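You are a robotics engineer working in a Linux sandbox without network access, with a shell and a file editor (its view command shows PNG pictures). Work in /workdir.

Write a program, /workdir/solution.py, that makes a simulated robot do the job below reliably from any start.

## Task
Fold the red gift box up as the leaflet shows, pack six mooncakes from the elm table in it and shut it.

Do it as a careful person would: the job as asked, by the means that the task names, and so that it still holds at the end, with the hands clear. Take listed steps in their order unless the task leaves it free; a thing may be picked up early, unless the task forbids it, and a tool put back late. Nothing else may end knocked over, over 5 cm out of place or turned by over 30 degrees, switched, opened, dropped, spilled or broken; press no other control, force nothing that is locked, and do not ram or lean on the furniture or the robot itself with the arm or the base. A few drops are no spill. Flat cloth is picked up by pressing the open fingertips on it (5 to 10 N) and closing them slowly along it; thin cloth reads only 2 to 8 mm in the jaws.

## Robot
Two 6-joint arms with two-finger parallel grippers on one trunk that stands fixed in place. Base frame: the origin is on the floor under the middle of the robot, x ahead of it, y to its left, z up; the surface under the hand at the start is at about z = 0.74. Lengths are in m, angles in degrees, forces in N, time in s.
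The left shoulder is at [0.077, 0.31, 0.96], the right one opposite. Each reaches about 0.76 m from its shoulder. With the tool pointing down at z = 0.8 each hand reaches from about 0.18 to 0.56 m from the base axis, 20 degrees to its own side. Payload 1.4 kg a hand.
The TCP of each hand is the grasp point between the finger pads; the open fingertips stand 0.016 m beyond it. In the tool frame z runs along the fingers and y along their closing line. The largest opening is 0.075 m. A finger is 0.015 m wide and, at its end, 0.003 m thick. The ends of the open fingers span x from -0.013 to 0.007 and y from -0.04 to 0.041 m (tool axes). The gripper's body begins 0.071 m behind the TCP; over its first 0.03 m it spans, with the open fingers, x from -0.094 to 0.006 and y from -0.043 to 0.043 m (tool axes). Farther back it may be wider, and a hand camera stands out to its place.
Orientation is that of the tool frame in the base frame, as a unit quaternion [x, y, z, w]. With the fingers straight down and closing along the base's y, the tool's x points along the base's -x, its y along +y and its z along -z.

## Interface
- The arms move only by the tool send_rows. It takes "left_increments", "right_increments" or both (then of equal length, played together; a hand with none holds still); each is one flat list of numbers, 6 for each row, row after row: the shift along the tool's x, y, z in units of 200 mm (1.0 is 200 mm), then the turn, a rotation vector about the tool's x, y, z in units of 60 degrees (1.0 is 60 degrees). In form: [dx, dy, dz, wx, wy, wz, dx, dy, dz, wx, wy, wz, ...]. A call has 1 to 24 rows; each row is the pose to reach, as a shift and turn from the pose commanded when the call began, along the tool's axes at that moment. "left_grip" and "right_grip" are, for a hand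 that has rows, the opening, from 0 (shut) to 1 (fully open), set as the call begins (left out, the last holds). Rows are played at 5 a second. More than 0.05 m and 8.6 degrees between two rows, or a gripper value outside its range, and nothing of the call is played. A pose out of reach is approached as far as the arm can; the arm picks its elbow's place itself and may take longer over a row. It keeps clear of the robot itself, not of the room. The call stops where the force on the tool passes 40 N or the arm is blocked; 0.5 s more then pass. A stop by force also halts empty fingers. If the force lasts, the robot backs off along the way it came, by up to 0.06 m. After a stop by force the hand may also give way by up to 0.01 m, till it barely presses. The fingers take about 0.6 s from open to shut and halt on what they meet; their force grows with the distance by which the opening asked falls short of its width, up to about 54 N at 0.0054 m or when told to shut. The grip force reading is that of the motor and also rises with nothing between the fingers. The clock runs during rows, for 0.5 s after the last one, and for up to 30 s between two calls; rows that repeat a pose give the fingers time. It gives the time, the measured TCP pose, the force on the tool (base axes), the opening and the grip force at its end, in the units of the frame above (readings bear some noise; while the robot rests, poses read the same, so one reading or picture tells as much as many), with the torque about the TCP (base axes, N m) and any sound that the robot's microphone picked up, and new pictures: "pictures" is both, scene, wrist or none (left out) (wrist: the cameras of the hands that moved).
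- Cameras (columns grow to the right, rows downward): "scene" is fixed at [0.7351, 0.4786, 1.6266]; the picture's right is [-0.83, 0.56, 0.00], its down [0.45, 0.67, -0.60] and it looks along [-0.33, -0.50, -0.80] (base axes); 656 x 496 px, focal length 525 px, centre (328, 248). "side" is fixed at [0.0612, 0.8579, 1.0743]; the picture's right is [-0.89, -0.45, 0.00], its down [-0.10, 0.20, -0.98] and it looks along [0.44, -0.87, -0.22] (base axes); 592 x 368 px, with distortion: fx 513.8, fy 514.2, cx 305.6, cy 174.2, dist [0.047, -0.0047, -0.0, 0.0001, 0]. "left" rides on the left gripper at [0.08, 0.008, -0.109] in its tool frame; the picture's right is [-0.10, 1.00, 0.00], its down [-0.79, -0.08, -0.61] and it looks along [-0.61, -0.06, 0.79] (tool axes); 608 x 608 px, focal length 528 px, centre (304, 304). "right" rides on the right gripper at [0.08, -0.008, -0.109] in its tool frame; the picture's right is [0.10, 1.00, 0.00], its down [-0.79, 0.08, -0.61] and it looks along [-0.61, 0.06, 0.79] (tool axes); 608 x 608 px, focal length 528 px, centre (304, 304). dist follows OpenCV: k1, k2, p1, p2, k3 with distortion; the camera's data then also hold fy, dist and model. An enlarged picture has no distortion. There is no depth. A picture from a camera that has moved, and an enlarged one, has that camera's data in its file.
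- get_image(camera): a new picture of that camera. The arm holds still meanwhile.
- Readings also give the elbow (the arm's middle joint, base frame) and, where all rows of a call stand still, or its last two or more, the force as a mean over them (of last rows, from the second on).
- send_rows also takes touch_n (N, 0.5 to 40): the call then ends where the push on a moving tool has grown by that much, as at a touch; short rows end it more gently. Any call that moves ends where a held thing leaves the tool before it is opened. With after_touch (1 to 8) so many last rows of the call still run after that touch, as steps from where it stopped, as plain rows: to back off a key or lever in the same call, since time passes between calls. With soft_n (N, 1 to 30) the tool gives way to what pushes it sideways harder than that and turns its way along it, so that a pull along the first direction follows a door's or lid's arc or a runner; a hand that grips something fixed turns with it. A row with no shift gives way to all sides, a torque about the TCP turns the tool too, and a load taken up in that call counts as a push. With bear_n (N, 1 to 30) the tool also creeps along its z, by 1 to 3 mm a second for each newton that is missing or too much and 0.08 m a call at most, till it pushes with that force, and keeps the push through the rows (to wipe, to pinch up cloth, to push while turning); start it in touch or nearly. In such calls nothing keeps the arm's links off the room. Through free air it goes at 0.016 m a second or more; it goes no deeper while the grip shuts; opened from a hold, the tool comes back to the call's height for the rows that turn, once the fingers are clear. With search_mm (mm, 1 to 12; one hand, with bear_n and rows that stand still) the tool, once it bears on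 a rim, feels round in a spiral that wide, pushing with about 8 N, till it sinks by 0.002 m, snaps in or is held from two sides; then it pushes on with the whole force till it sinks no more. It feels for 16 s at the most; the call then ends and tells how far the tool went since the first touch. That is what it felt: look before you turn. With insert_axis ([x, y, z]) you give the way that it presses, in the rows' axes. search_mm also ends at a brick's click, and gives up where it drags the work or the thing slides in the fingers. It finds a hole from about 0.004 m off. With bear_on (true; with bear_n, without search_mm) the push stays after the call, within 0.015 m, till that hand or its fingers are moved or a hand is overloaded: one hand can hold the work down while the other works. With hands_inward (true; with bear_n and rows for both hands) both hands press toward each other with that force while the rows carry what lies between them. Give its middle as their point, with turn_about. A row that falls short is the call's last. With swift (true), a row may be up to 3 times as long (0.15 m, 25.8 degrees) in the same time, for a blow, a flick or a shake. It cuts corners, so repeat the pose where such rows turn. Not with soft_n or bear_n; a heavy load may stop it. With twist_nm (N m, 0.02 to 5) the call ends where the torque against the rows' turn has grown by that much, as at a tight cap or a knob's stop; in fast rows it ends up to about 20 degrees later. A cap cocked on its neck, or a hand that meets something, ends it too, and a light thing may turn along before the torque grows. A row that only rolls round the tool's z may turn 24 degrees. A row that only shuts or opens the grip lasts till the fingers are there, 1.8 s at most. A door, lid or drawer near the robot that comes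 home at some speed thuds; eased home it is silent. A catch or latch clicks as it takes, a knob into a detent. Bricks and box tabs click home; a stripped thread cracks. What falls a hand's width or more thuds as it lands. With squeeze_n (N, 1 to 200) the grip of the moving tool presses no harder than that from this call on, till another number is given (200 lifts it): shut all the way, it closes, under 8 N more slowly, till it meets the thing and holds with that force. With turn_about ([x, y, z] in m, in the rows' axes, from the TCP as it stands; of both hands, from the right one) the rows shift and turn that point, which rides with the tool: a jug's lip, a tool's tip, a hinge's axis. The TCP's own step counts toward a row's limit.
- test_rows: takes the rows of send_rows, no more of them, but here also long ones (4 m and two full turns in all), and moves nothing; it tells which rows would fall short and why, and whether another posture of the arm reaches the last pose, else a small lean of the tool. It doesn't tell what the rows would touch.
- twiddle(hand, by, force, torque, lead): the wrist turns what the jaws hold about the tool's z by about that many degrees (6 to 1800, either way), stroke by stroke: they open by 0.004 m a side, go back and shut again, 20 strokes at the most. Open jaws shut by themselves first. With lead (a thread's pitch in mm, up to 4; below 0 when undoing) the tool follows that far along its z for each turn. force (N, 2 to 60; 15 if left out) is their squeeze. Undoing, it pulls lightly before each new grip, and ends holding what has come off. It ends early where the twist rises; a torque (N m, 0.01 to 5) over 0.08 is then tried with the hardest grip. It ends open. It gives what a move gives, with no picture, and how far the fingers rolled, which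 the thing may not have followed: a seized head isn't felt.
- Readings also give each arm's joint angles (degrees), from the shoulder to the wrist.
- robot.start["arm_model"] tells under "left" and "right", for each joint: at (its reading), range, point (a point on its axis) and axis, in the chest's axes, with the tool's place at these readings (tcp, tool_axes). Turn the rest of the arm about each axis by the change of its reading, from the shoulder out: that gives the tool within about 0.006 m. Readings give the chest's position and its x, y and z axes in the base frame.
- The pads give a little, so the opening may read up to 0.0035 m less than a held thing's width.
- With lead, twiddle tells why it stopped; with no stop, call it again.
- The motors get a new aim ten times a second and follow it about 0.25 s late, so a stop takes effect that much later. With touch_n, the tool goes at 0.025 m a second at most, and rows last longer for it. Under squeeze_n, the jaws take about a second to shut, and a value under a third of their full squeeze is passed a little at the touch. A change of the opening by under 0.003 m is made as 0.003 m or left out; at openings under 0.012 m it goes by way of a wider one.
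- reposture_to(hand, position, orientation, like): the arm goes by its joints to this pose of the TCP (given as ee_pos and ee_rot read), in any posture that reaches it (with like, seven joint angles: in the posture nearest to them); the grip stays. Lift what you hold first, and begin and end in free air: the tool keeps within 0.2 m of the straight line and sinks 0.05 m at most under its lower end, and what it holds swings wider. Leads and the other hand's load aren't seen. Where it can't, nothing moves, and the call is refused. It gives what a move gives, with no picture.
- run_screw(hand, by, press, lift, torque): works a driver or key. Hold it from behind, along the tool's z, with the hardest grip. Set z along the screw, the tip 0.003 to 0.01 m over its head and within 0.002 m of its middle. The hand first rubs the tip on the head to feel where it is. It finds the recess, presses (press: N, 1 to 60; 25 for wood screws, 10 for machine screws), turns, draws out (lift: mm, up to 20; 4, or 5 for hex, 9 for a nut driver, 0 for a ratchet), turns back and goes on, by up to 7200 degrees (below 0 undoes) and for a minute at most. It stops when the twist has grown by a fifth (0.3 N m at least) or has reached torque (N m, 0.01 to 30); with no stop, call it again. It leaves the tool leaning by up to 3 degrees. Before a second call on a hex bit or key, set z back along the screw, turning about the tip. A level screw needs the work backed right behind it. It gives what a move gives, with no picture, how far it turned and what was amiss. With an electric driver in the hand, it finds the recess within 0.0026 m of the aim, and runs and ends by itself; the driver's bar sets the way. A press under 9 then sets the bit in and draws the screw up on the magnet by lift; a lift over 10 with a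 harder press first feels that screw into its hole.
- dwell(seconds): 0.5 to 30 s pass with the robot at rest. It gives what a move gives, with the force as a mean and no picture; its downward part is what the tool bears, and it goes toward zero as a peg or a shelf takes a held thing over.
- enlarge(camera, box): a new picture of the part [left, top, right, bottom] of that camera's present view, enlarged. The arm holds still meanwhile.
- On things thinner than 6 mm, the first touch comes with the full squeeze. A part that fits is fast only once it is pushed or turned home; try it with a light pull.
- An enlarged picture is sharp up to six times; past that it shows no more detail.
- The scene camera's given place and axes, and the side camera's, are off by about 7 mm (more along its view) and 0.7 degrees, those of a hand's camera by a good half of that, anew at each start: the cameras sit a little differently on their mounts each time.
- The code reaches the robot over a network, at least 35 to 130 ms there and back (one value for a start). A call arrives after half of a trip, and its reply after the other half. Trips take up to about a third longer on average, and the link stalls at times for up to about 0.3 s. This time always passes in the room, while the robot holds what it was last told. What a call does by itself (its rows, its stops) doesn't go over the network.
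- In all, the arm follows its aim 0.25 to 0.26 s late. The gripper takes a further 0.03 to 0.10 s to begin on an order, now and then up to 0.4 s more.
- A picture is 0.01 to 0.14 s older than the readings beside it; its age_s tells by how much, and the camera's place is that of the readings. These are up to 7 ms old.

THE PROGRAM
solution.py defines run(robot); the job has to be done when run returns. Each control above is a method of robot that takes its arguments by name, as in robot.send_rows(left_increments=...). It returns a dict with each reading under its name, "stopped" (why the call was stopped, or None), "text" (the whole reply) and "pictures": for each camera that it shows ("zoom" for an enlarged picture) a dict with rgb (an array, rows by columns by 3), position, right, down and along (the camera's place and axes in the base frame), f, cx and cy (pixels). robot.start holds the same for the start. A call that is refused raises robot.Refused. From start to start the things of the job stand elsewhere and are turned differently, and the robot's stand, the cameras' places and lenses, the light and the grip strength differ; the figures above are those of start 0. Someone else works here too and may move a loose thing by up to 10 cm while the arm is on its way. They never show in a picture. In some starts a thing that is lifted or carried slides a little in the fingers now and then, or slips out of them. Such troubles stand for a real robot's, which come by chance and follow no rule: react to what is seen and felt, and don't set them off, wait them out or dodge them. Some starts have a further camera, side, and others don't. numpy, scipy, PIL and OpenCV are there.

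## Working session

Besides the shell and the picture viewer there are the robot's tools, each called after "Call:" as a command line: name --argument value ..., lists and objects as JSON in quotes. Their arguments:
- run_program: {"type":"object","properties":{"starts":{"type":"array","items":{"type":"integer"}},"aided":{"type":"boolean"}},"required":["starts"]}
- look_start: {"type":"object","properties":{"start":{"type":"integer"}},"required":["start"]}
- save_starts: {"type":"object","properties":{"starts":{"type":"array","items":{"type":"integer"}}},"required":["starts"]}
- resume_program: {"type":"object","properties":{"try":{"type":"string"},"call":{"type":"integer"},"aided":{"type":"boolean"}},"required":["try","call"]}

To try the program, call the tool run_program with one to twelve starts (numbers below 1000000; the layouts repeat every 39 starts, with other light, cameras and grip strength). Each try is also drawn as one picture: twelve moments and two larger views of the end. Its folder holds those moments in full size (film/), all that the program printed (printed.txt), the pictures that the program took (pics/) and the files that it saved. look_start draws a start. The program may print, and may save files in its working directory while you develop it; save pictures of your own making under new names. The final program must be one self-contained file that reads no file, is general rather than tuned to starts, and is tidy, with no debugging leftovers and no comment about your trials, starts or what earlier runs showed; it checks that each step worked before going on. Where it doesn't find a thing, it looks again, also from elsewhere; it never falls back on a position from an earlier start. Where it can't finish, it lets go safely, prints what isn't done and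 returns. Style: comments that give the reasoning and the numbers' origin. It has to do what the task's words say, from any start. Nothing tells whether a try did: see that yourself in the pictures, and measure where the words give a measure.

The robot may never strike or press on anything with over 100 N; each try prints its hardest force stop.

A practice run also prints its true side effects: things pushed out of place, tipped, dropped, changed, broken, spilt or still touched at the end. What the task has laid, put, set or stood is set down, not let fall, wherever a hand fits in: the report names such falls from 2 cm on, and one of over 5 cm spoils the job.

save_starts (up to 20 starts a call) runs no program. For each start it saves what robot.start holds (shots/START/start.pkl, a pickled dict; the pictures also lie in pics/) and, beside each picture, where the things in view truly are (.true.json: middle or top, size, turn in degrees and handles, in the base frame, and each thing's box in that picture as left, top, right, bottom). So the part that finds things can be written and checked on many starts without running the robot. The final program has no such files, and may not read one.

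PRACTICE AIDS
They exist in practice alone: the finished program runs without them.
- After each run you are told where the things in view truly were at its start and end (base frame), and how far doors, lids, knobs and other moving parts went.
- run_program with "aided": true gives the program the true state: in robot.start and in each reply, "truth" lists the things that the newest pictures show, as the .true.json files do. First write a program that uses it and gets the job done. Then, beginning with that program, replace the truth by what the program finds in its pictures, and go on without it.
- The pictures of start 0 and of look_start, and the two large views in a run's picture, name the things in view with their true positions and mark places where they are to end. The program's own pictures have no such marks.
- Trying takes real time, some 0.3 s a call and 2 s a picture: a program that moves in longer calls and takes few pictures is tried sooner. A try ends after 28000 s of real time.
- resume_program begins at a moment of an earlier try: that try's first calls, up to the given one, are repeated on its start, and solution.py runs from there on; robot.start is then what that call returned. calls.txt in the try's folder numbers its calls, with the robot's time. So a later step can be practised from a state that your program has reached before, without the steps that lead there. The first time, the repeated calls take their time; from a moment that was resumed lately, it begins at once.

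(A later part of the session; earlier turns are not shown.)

View /workdir/view/a.png

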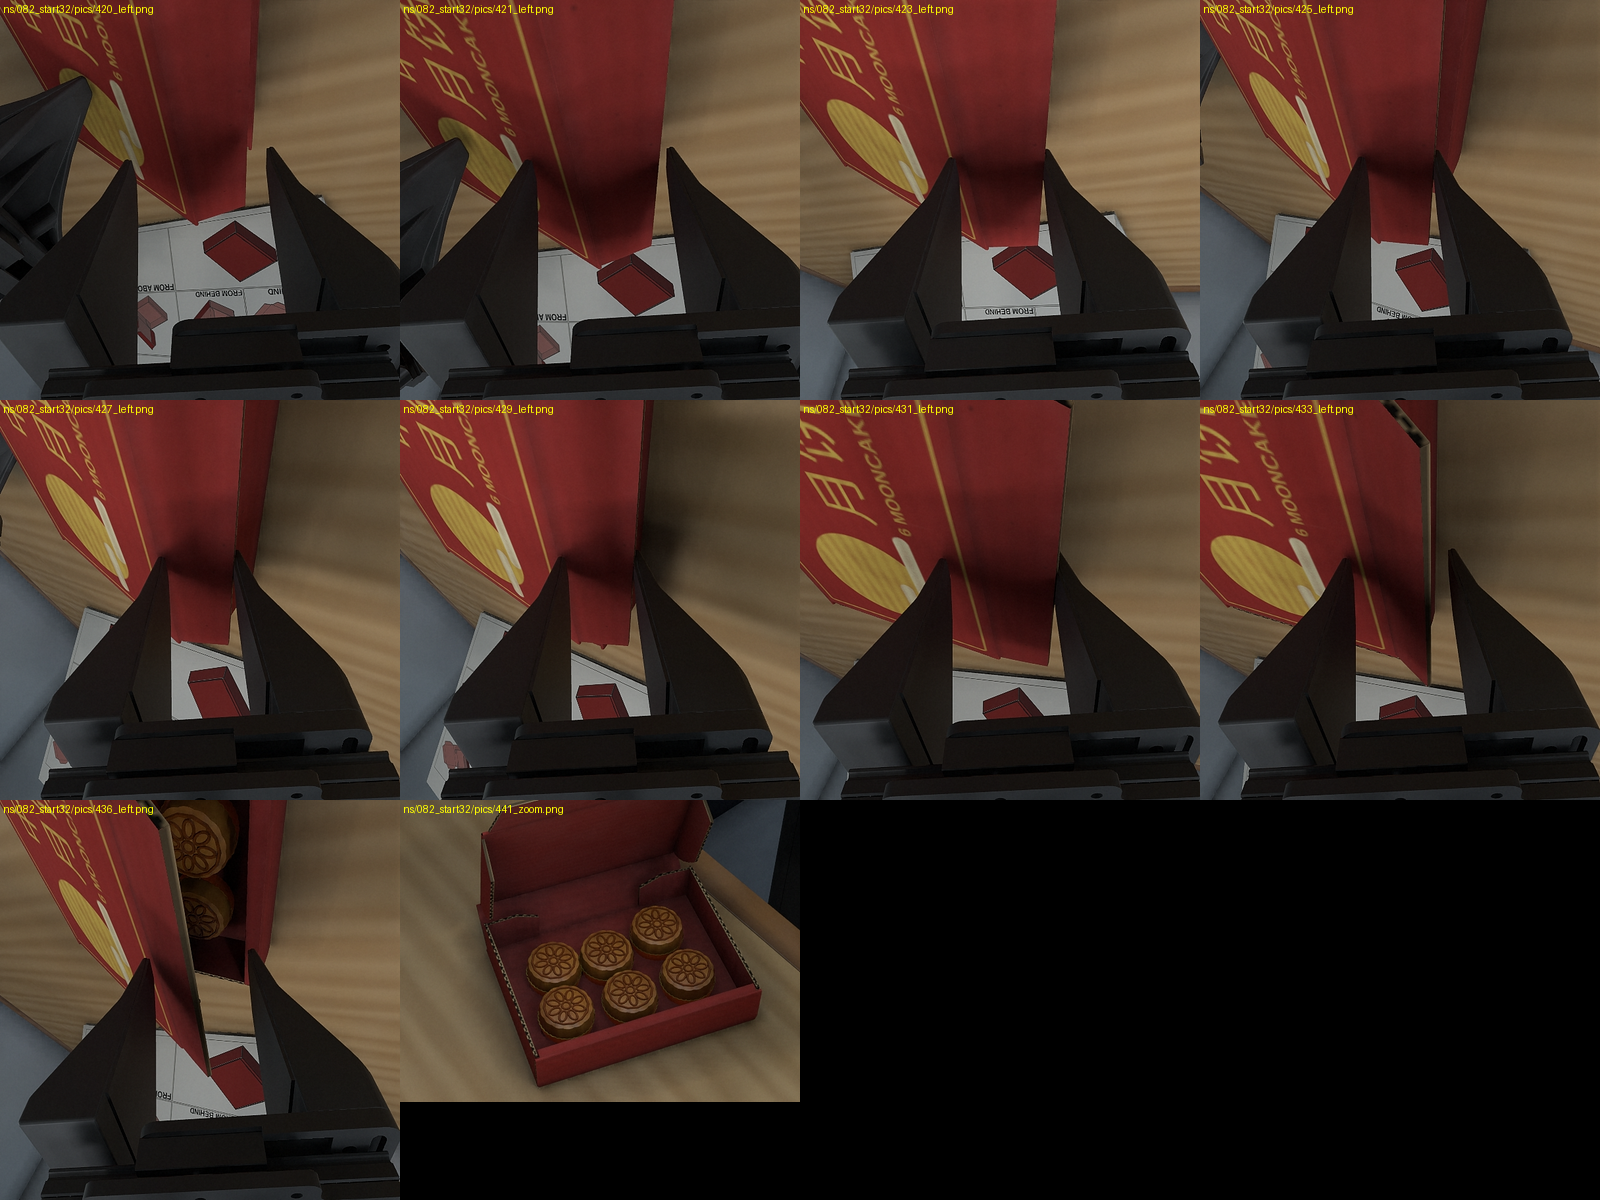

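```bash
cd /workdir; ls; ls dev; wc -l dev/*.py
```

```text
dev
pics
runs
shots
solution.py
start0
view
apex.py
ba.py
core.py
e1.py
e10.py
e11.py
e12.py
e13.py
e14.py
e15.py
e16.py
e17.py
e18.py
e19.py
e2.py
e20.py
e21.py
e22.py
e23.py
e24.py
e25.py
e26.py
e27.py
e28.py
e29.py
e3.py
e30.py
e31.py
e32.py
e33.py
e34.py
e35.py
e36.py
e37.py
e38.py
e39.py
e4.py
e40.py
e41.py
e42.py
e43.py
e44.py
e45.py
e46.py
e47.py
e48.py
e49.py
e5.py
e50.py
e6.py
e7.py
e8.py
e9.py
est.py
fitcol.py
fitcol2.py
fitcol3.py
flat.py
geo.py
kin.py
last.sh
leaf.py
mk.sh
model.py
mont.py
off.py
plot.py
pnp.py
rect.py
rig0.py
rig1.py
rig2.py
shape.py
sk.py
sk2.py
sk_old.py
sk_pinch.py
stiff.py
stiff2.py
t1.py
tab.py
tabz.py
top.py
vis.py
x.sh
y.sh
    15 dev/apex.py
    27 dev/ba.py
   183 dev/core.py
    21 dev/e1.py
    25 dev/e10.py
    14 dev/e11.py
    26 dev/e12.py
    22 dev/e13.py
    22 dev/e14.py
    24 dev/e15.py
    21 dev/e16.py
    14 dev/e17.py
    29 dev/e18.py
     8 dev/e19.py
    19 dev/e2.py
     7 dev/e20.py
    17 dev/e21.py
     4 dev/e22.py
    17 dev/e23.py
    20 dev/e24.py
    16 dev/e25.py
     6 dev/e26.py
    12 dev/e27.py
     6 dev/e28.py
    21 dev/e29.py
    22 dev/e3.py
     5 dev/e30.py
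    24 dev/e31.py
     6 dev/e32.py
    10 dev/e33.py
    19 dev/e34.py
    15 dev/e35.py
    18 dev/e36.py
    10 dev/e37.py
    28 dev/e38.py
    38 dev/e39.py
    19 dev/e4.py
    37 dev/e40.py
    10 dev/e41.py
    15 dev/e42.py
    12 dev/e43.py
    16 dev/e44.py
    14 dev/e45.py
    15 dev/e46.py
    33 dev/e47.py
    16 dev/e48.py
    19 dev/e49.py
    16 dev/e5.py
     7 dev/e50.py
    14 dev/e6.py
    10 dev/e7.py
    14 dev/e8.py
    20 dev/e9.py
   126 dev/est.py
    14 dev/fitcol.py
    54 dev/fitcol2.py
    21 dev/fitcol3.py
    47 dev/flat.py
    23 dev/geo.py
    35 dev/kin.py
    19 dev/leaf.py
    90 dev/model.py
    16 dev/mont.py
    10 dev/off.py
    16 dev/plot.py
    67 dev/pnp.py
    16 dev/rect.py
    84 dev/rig0.py
    95 dev/rig1.py
   224 dev/rig2.py
    77 dev/shape.py
   397 dev/sk.py
   214 dev/sk2.py
   131 dev/sk_old.py
   176 dev/sk_pinch.py
    23 dev/stiff.py
    20 dev/stiff2.py
    20 dev/t1.py
    13 dev/tab.py
    12 dev/tabz.py
    11 dev/top.py
    61 dev/vis.py
  3190 total
```

```bash
cd /workdir; cat dev/core.py dev/model.py dev/shape.py
```

```text
import copy
import functools
import itertools

import numpy as np
import cv2
from scipy.optimize import least_squares
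from scipy.spatial.distance import cdist
from scipy.spatial.transform import Rotation

X, Y, Z = np.eye(3)
SIDES = ("left", "right")


def unit(v):
    v = np.asarray(v, float)
    return v / np.linalg.norm(v)


def rot(vector):
    """Rotation matrix of a rotation vector in radians."""
    return cv2.Rodrigues(np.asarray(vector, float))[0]


def turn(axis, degrees):
    return rot(unit(axis) * np.radians(degrees))


def rotvec(matrix):
    return Rotation.from_matrix(matrix).as_rotvec()


def pose(rotation=None, position=(0, 0, 0)):
    T = np.eye(4)
    if rotation is not None:
        T[:3, :3] = rotation
    T[:3, 3] = position
    return T


def inverse(T):
    return pose(T[:3, :3].T, -T[:3, :3].T @ T[:3, 3])


def apply(T, points):
    return np.asarray(points, float) @ T[:3, :3].T + T[:3, 3]


def about(point, rotation):
    """The motion that turns about a point."""
    point = np.asarray(point, float)
    return pose(rotation, point - rotation @ point)


def nudge(six):
    return pose(rot(six[3:6]), six[:3])


def blend(A, B, share):
    R = A[:3, :3] @ rot(share * rotvec(A[:3, :3].T @ B[:3, :3]))
    return pose(R, A[:3, 3] + share * (B[:3, 3] - A[:3, 3]))


def gap(A, B):
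    """Distance in metres and angle in degrees between two poses."""
    return (np.linalg.norm(A[:3, 3] - B[:3, 3]),
            np.degrees(np.linalg.norm(rotvec(A[:3, :3].T @ B[:3, :3]))))


def aim(along, camera_side):
    """Tool axes with the fingers along a direction and the tool's x (the camera) toward a side."""
    z = unit(along)
    x = unit(np.asarray(camera_side, float) - z * np.dot(camera_side, z))
    return np.column_stack([x, np.cross(z, x), z])


def angle_about(a, b, axis):
    return np.degrees(np.arctan2(np.dot(np.cross(a, b), axis),
                                 np.dot(a, b) - np.dot(a, axis) * np.dot(b, axis)))


class Chain:
    """The six joints of an arm, from robot.start["arm_model"]."""

    def __init__(self, model, chest):
        used = [0, 1, 3, 4, 5, 6]
        self.used = used
        self.at = np.array(model["at"])[used]
        self.range = np.array(model["range"])[used]
        self.point = apply(chest, np.array(model["point"])[used])
        self.axis = np.array([unit(chest[:3, :3] @ model["axis"][k]) for k in used])
        axes = Rotation.from_matrix(np.array(model["tool_axes"]).T).as_matrix()
        self.tool = chest @ pose(axes, model["tcp"])
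        p, a = self.point, self.axis
        # The last two axes meet in the wrist point, which makes the inverse a closed form.
        self.wrist = p[5] + a[5] * np.dot(p[4] - p[5], a[5])
        self.wrist_in_tool = apply(inverse(self.tool), self.wrist)

    def frames(self, q):
        T, out = np.eye(4), []
        for point, axis, angle in zip(self.point, self.axis, np.radians(q - self.at)):
            T = T @ about(point, rot(axis * angle))
            out.append(T)
        return out

    def forward(self, q):
        return self.frames(q)[-1] @ self.tool

    def lines(self, q):
        """Points on the joints' axes and their directions at these angles."""
        frames = self.frames(q)
        return (np.array([apply(F, p) for F, p in zip(frames, self.point)]),
                np.array([F[:3, :3] @ a for F, a in zip(frames, self.axis)]))

    def weight_torques(self, q):
        """What each joint carries (N m), for the link masses of a light arm of this size."""
        p, a = self.lines(q)
        T = self.forward(q)
        centres = np.array([(p[1] + p[2]) / 2, (p[2] + p[3]) / 2, (p[3] + p[4]) / 2,
                            apply(T, self.wrist_in_tool), apply(T, [-0.044, 0, -0.09])])
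        weights = -9.81 * np.outer([1.5, 1.0, 0.5, 0.4, 0.75], Z)
        return np.array([0.0] + [np.cross(centres[j - 1:] - p[j], weights[j - 1:]).sum(0) @ a[j]
                                 for j in range(1, 6)])

    def joints(self, T):
        """Joint angles (elbow up) for a tool pose, or None beyond the arm's length."""
        p, a = self.point, self.axis
        wrist = apply(T, self.wrist_in_tool)
        q = np.zeros(6)
        q[0] = angle_about(self.wrist - p[0], wrist - p[0], a[0])
        back = about(p[0], turn(a[0], -q[0]))
        T, wrist, n = back @ T, apply(back, wrist), a[1]
        link = T[:3, 2] - n * np.dot(T[:3, 2], n)
        if np.linalg.norm(link) < 1e-3:
            return None
        pitch = angle_about(self.wrist - p[3], link, n)
        reach = wrist - turn(n, pitch) @ (self.wrist - p[3]) - p[1]
        upper, fore = p[2] - p[1], p[3] - p[2]
        lu, lf, d = (np.linalg.norm(np.cross(v, n)) for v in (upper, fore, reach))
        bend = (d * d - lu * lu - lf * lf) / (2 * lu * lf)
        if abs(bend) > 1:
            return None
        elbow = np.degrees(np.arccos(bend)) - angle_about(upper, fore, n)
        q[1] = angle_about(upper + turn(n, elbow) @ fore, reach, n)
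        q[2] = elbow * np.sign(np.dot(a[2], n))
        q[3] = (pitch - q[1] - elbow) * np.sign(np.dot(a[3], n))
        R = turn(n, -pitch) @ T[:3, :3]
        q[4] = angle_about(self.tool[:3, 2], R[:, 2], a[4])
        q[5] = angle_about(self.tool[:3, 0], turn(a[4], -q[4]) @ R[:, 0], a[5])
        middle = self.range.mean(1)
        return (self.at + q - middle + 180) % 360 - 180 + middle

    def margin(self, T):
        """Degrees left to the nearest joint limit; negative where the pose is out of reach."""
        q = self.joints(T)
        if q is None:
            return -90.0
        return float(min((q - self.range[:, 0]).min(), (self.range[:, 1] - q).min()))


class View:
    """A picture with its pinhole model; T is the camera's pose (x right, y down, z along)."""

    def __init__(self, data):
        self.rgb = data.get("rgb")
        self.f, self.centre = data["f"], np.array([data["cx"], data["cy"]], float)
        axes = np.column_stack([data["right"], data["down"], data["along"]])
        self.T = pose(Rotation.from_matrix(axes).as_matrix(), data["position"])

    def project(self, points, T=None):
        local = apply(inverse(self.T if T is None else T), points)
        # Pixel centres lie at whole numbers in the array, at halves in the camera's data.
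        return self.f * local[..., :2] / np.maximum(local[..., 2:], 1e-3) + self.centre - 0.5

    def rays(self, pixels, T=None):
        flat = (np.asarray(pixels, float) + 0.5 - self.centre) / self.f
        local = np.concatenate([flat, np.ones_like(flat[..., :1])], -1)
        return local @ (self.T if T is None else T)[:3, :3].T

    def on_level(self, pixels, height, T=None):
        T = self.T if T is None else T
        rays = self.rays(pixels, T)
        return T[:3, 3] + rays * (height - T[2, 3]) / rays[..., 2:]


# ---------------------------------------------------------------------------------------------
# The carton. Box frame: origin on the table under the middle of the floor panel, y toward the
# lid, z up. Outlines are the die line of the flat blank in mm; creases lie in the card's
# middle plane.

MM = 0.001
CARD = 2.7 * MM


def mirrored(half):
    return list(half) + [(-x, y) for x, y in half[::-1]]


def die_line():
    """name: (parent, point on the crease, crease axis that folds the panel up, outline)."""
    panels = {
        "floor": (None, (0, 0), X, mirrored([(96.4, -74.1), (96.4, 74.2)])),
        "front": ("floor", (0, -74.1), -X, mirrored([(97.9, -115.2), (97.9, -74.1)])),
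        "rim": ("front", (0, -115.2), -X, mirrored([(94.1, -121.9), (94.1, -115.2)])),
        "inner": ("rim", (0, -121.9), -X, mirrored([(90.9, -162), (94.1, -121.9)])),
        "back": ("floor", (0, 74.2), X, mirrored([(96.4, 74.2), (96.4, 115.2)])),
        "lid": ("back", (0, 115.2), X, mirrored([(92.5, 115.2), (92.5, 253.1)])),
        "flap": ("lid", (0, 253.1), X, mirrored([(87, 253.1), (75.5, 285.6)])),
    }
    halves = {
        "side": ("floor", (96.4, 0), -Y, [(96.4, -70.7), (137.5, -70.7), (137.5, 70.7), (96.4, 70.7)]),
        "front ear": ("side", (118, -70.7), -X,
                      [(100, -70.7), (100, -124.8), (125.7, -124.8), (135.6, -104.8), (135.6, -70.7)]),
        "back ear": ("side", (118, 70.7), X,
                     [(100, 70.7), (135.6, 70.7), (135.6, 98.9), (125.6, 118.8), (100, 118.8)]),
        "wing": ("lid", (92.2, 184), -Y, [(92.2, 121.1), (96.9, 122.1), (101.9, 124.4), (110.7, 132.9),
                                          (117.9, 143.5), (125, 157.4), (125, 233.5), (92.2, 245.9)]),
    }
    for name, (parent, (x, y), axis, outline) in halves.items():
        for s in (1, -1):
            panels[name, s] = ((parent, s) if parent in halves else parent, (s * x, y), axis * [1, s, 1],
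                               [(s * a, b) for a, b in outline[::s]])
    return {name: (parent, np.array([*point, 1.35]) * MM, axis, np.array(outline) * MM)
            for name, (parent, point, axis, outline) in panels.items()}


PANELS = die_line()
NAMES = list(PANELS)
CREASES = NAMES[1:]


def lineage(name):
    """The creases between a panel and the floor."""
    return [] if name == "floor" else [name] + lineage(PANELS[name][0])


def fold(angles):
    """Each panel's motion from its place in the flat blank, for crease angles in degrees."""
    out = {"floor": np.eye(4)}
    for name in CREASES:
        parent, point, axis, _ = PANELS[name]
        out[name] = out[parent] @ about(point, turn(axis, angles.get(name, 0.0)))
    return out


def cut_edges(spacing=3 * MM):
    """Points along the cut edges of the flat blank: place, outward normal, panel number."""
    def covered(p):
        return any(cv2.pointPolygonTest((o / MM).astype(np.float32), tuple(p / MM), False) >= 0
                   for *_, o in PANELS.values())

    def tab(name, p):
        return name == "inner" and p[1] < -161 * MM and 34 * MM < abs(p[0]) < 72 * MM

    lines = [(name, a, b) for name, (*_, o) in PANELS.items() for a, b in zip(o, np.roll(o, -1, 0))]
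    rows = []
    for name, a, b in lines:
        count = int(np.linalg.norm(b - a) / spacing)
        normal = unit([b[1] - a[1], a[0] - b[0]])
        for share in (np.arange(count) + 0.5) / max(count, 1):
            p = a + share * (b - a)
            if not covered(p + 2 * MM * normal) and not tab(name, p):
                rows.append([*p, *normal, NAMES.index(name)])
    for s in (1, -1):
        for x in s * np.arange(39, 69, 3) * MM:
            rows += [[x, -164.9 * MM, 0, -1, NAMES.index("inner")],
                     [x, -65.9 * MM, 0, -1, 0], [x, -70.7 * MM, 0, 1, 0]]
    rows = np.array(rows)
    flat = np.zeros((len(rows), 1))
    return np.hstack([rows[:, :2], flat]), np.hstack([rows[:, 2:4], flat]), rows[:, 4].astype(int)


EDGE_AT, EDGE_OUT, EDGE_PANEL = cut_edges()


# ---------------------------------------------------------------------------------------------
# The robot's shape as balls (x, y, z, radius), for choosing poses that touch nothing.

TIP = pose(None, [0, 0, 16 * MM])     # the fingertips' middle in the tool frame
JAWS = 0.075
STIFFNESS = np.array([80, 80, 80, 10, 10, 10.0])     # N m per rad: torque over command minus reading


def finger_balls():
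    """One finger in the tip frame, its inner face at y = 0: a wedge that widens away from the camera."""
    balls = []
    for back in (2, 7, 13, 20, 28, 37, 47, 58, 70):
        radius = np.interp(back, [0, 26, 70], [1.5, 3.8, 11])
        heel = np.interp(back, [0, 46, 61, 70], [-6, -40, -55, -88]) + radius
        count = 2 + int((6 - radius - heel) / (radius + 5))
        balls += [(x, radius, -back, radius) for x in np.linspace(6 - radius, heel, count)]
    return np.array(balls) * MM


FINGER = finger_balls()
PALM = MM * np.array([(x, y, -96, 15) for x in (-80, -56, -32, -8) for y in (-30, -10, 10, 30)]
                     + [(-44, 0, z, 32) for z in (-125, -150, -180)]
                     + [(10, 0, -160, 12), (36, 0, -152, 12), (62, 0, -144, 12), (90, 0, -136, 22)])


def hand_balls(T, width):
    fingers = FINGER + [0, width / 2, 0, 0]
    balls = np.vstack([fingers, fingers * [1, -1, 1, 1], PALM])
    return np.column_stack([apply(T, balls[:, :3]), balls[:, 3]])


def arm_balls(chain, q):
    """The wrist's motor, the forearm and the upper arm."""
    p, a = chain.lines(q)
    wrist = p[5] + a[5] * np.dot(p[4] - p[5], a[5])
    centres = ([wrist + 0.035 * a[4], wrist + 0.068 * a[4], (wrist + 0.05 * a[4] + p[3]) / 2]
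               + [p[3] + (p[2] - p[3]) * u for u in (0, 0.2, 0.4, 0.6, 0.8, 1)]
               + [p[2] + (p[1] - p[2]) * u for u in (0.25, 0.5, 0.75)])
    return np.column_stack([centres, [0.032] * 3 + [0.04] * 9])


def coarse(balls):
    """Enough of a hand's and arm's balls to tell the distance between two arms."""
    return balls[[0, 12, 20, 26, 31, 35, 36, 48, 56, 62, 67, 71, 72, 75, 84, 87] + list(range(88, len(balls)))]


def between(a, b):
    return (cdist(a[:, :3], b[:, :3]) - a[:, 3:] - b[:, 3]).min()


def from_trunk(balls):
    """Room left to the beam and the arms' feet, as wide as the robot's own check takes them."""
    x, y, z, r = balls.T
    beam = np.hypot(np.maximum(x - 0.162, 0), np.maximum(np.maximum(0.775 - z, z - 0.858), 0))
    feet = np.sqrt((x - 0.06) ** 2 + (abs(y) - 0.3) ** 2 + np.maximum(z - 0.96, 0) ** 2) - 0.07
    return (np.minimum(beam, feet) - r).min()


def panel_sides():
    """Each panel as eight half planes (normal x, normal y, offset)."""
    out = []
    for *_, outline in PANELS.values():
        normals = np.array([unit([b[1] - a[1], a[0] - b[0]]) for a, b in zip(outline, np.roll(outline, -1, 0))])
        out.append(np.resize(np.column_stack([normals, (normals * outline).sum(1)]), (8, 3)))
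    return np.array(out)


PANEL_SIDES = panel_sides()


def from_panels(motions, balls):
    """The distance of each ball from each panel."""
    local = (balls[:, :3] - motions[:, None, :3, 3]) @ motions[:, :3, :3]
    beside = (PANEL_SIDES[..., :2] @ local[..., :2].transpose(0, 2, 1) - PANEL_SIDES[..., 2:]).max(1)
    return np.hypot(np.maximum(beside, 0), np.maximum(abs(local[..., 2] - CARD / 2) - CARD / 2, 0)) - balls[:, 3]
```

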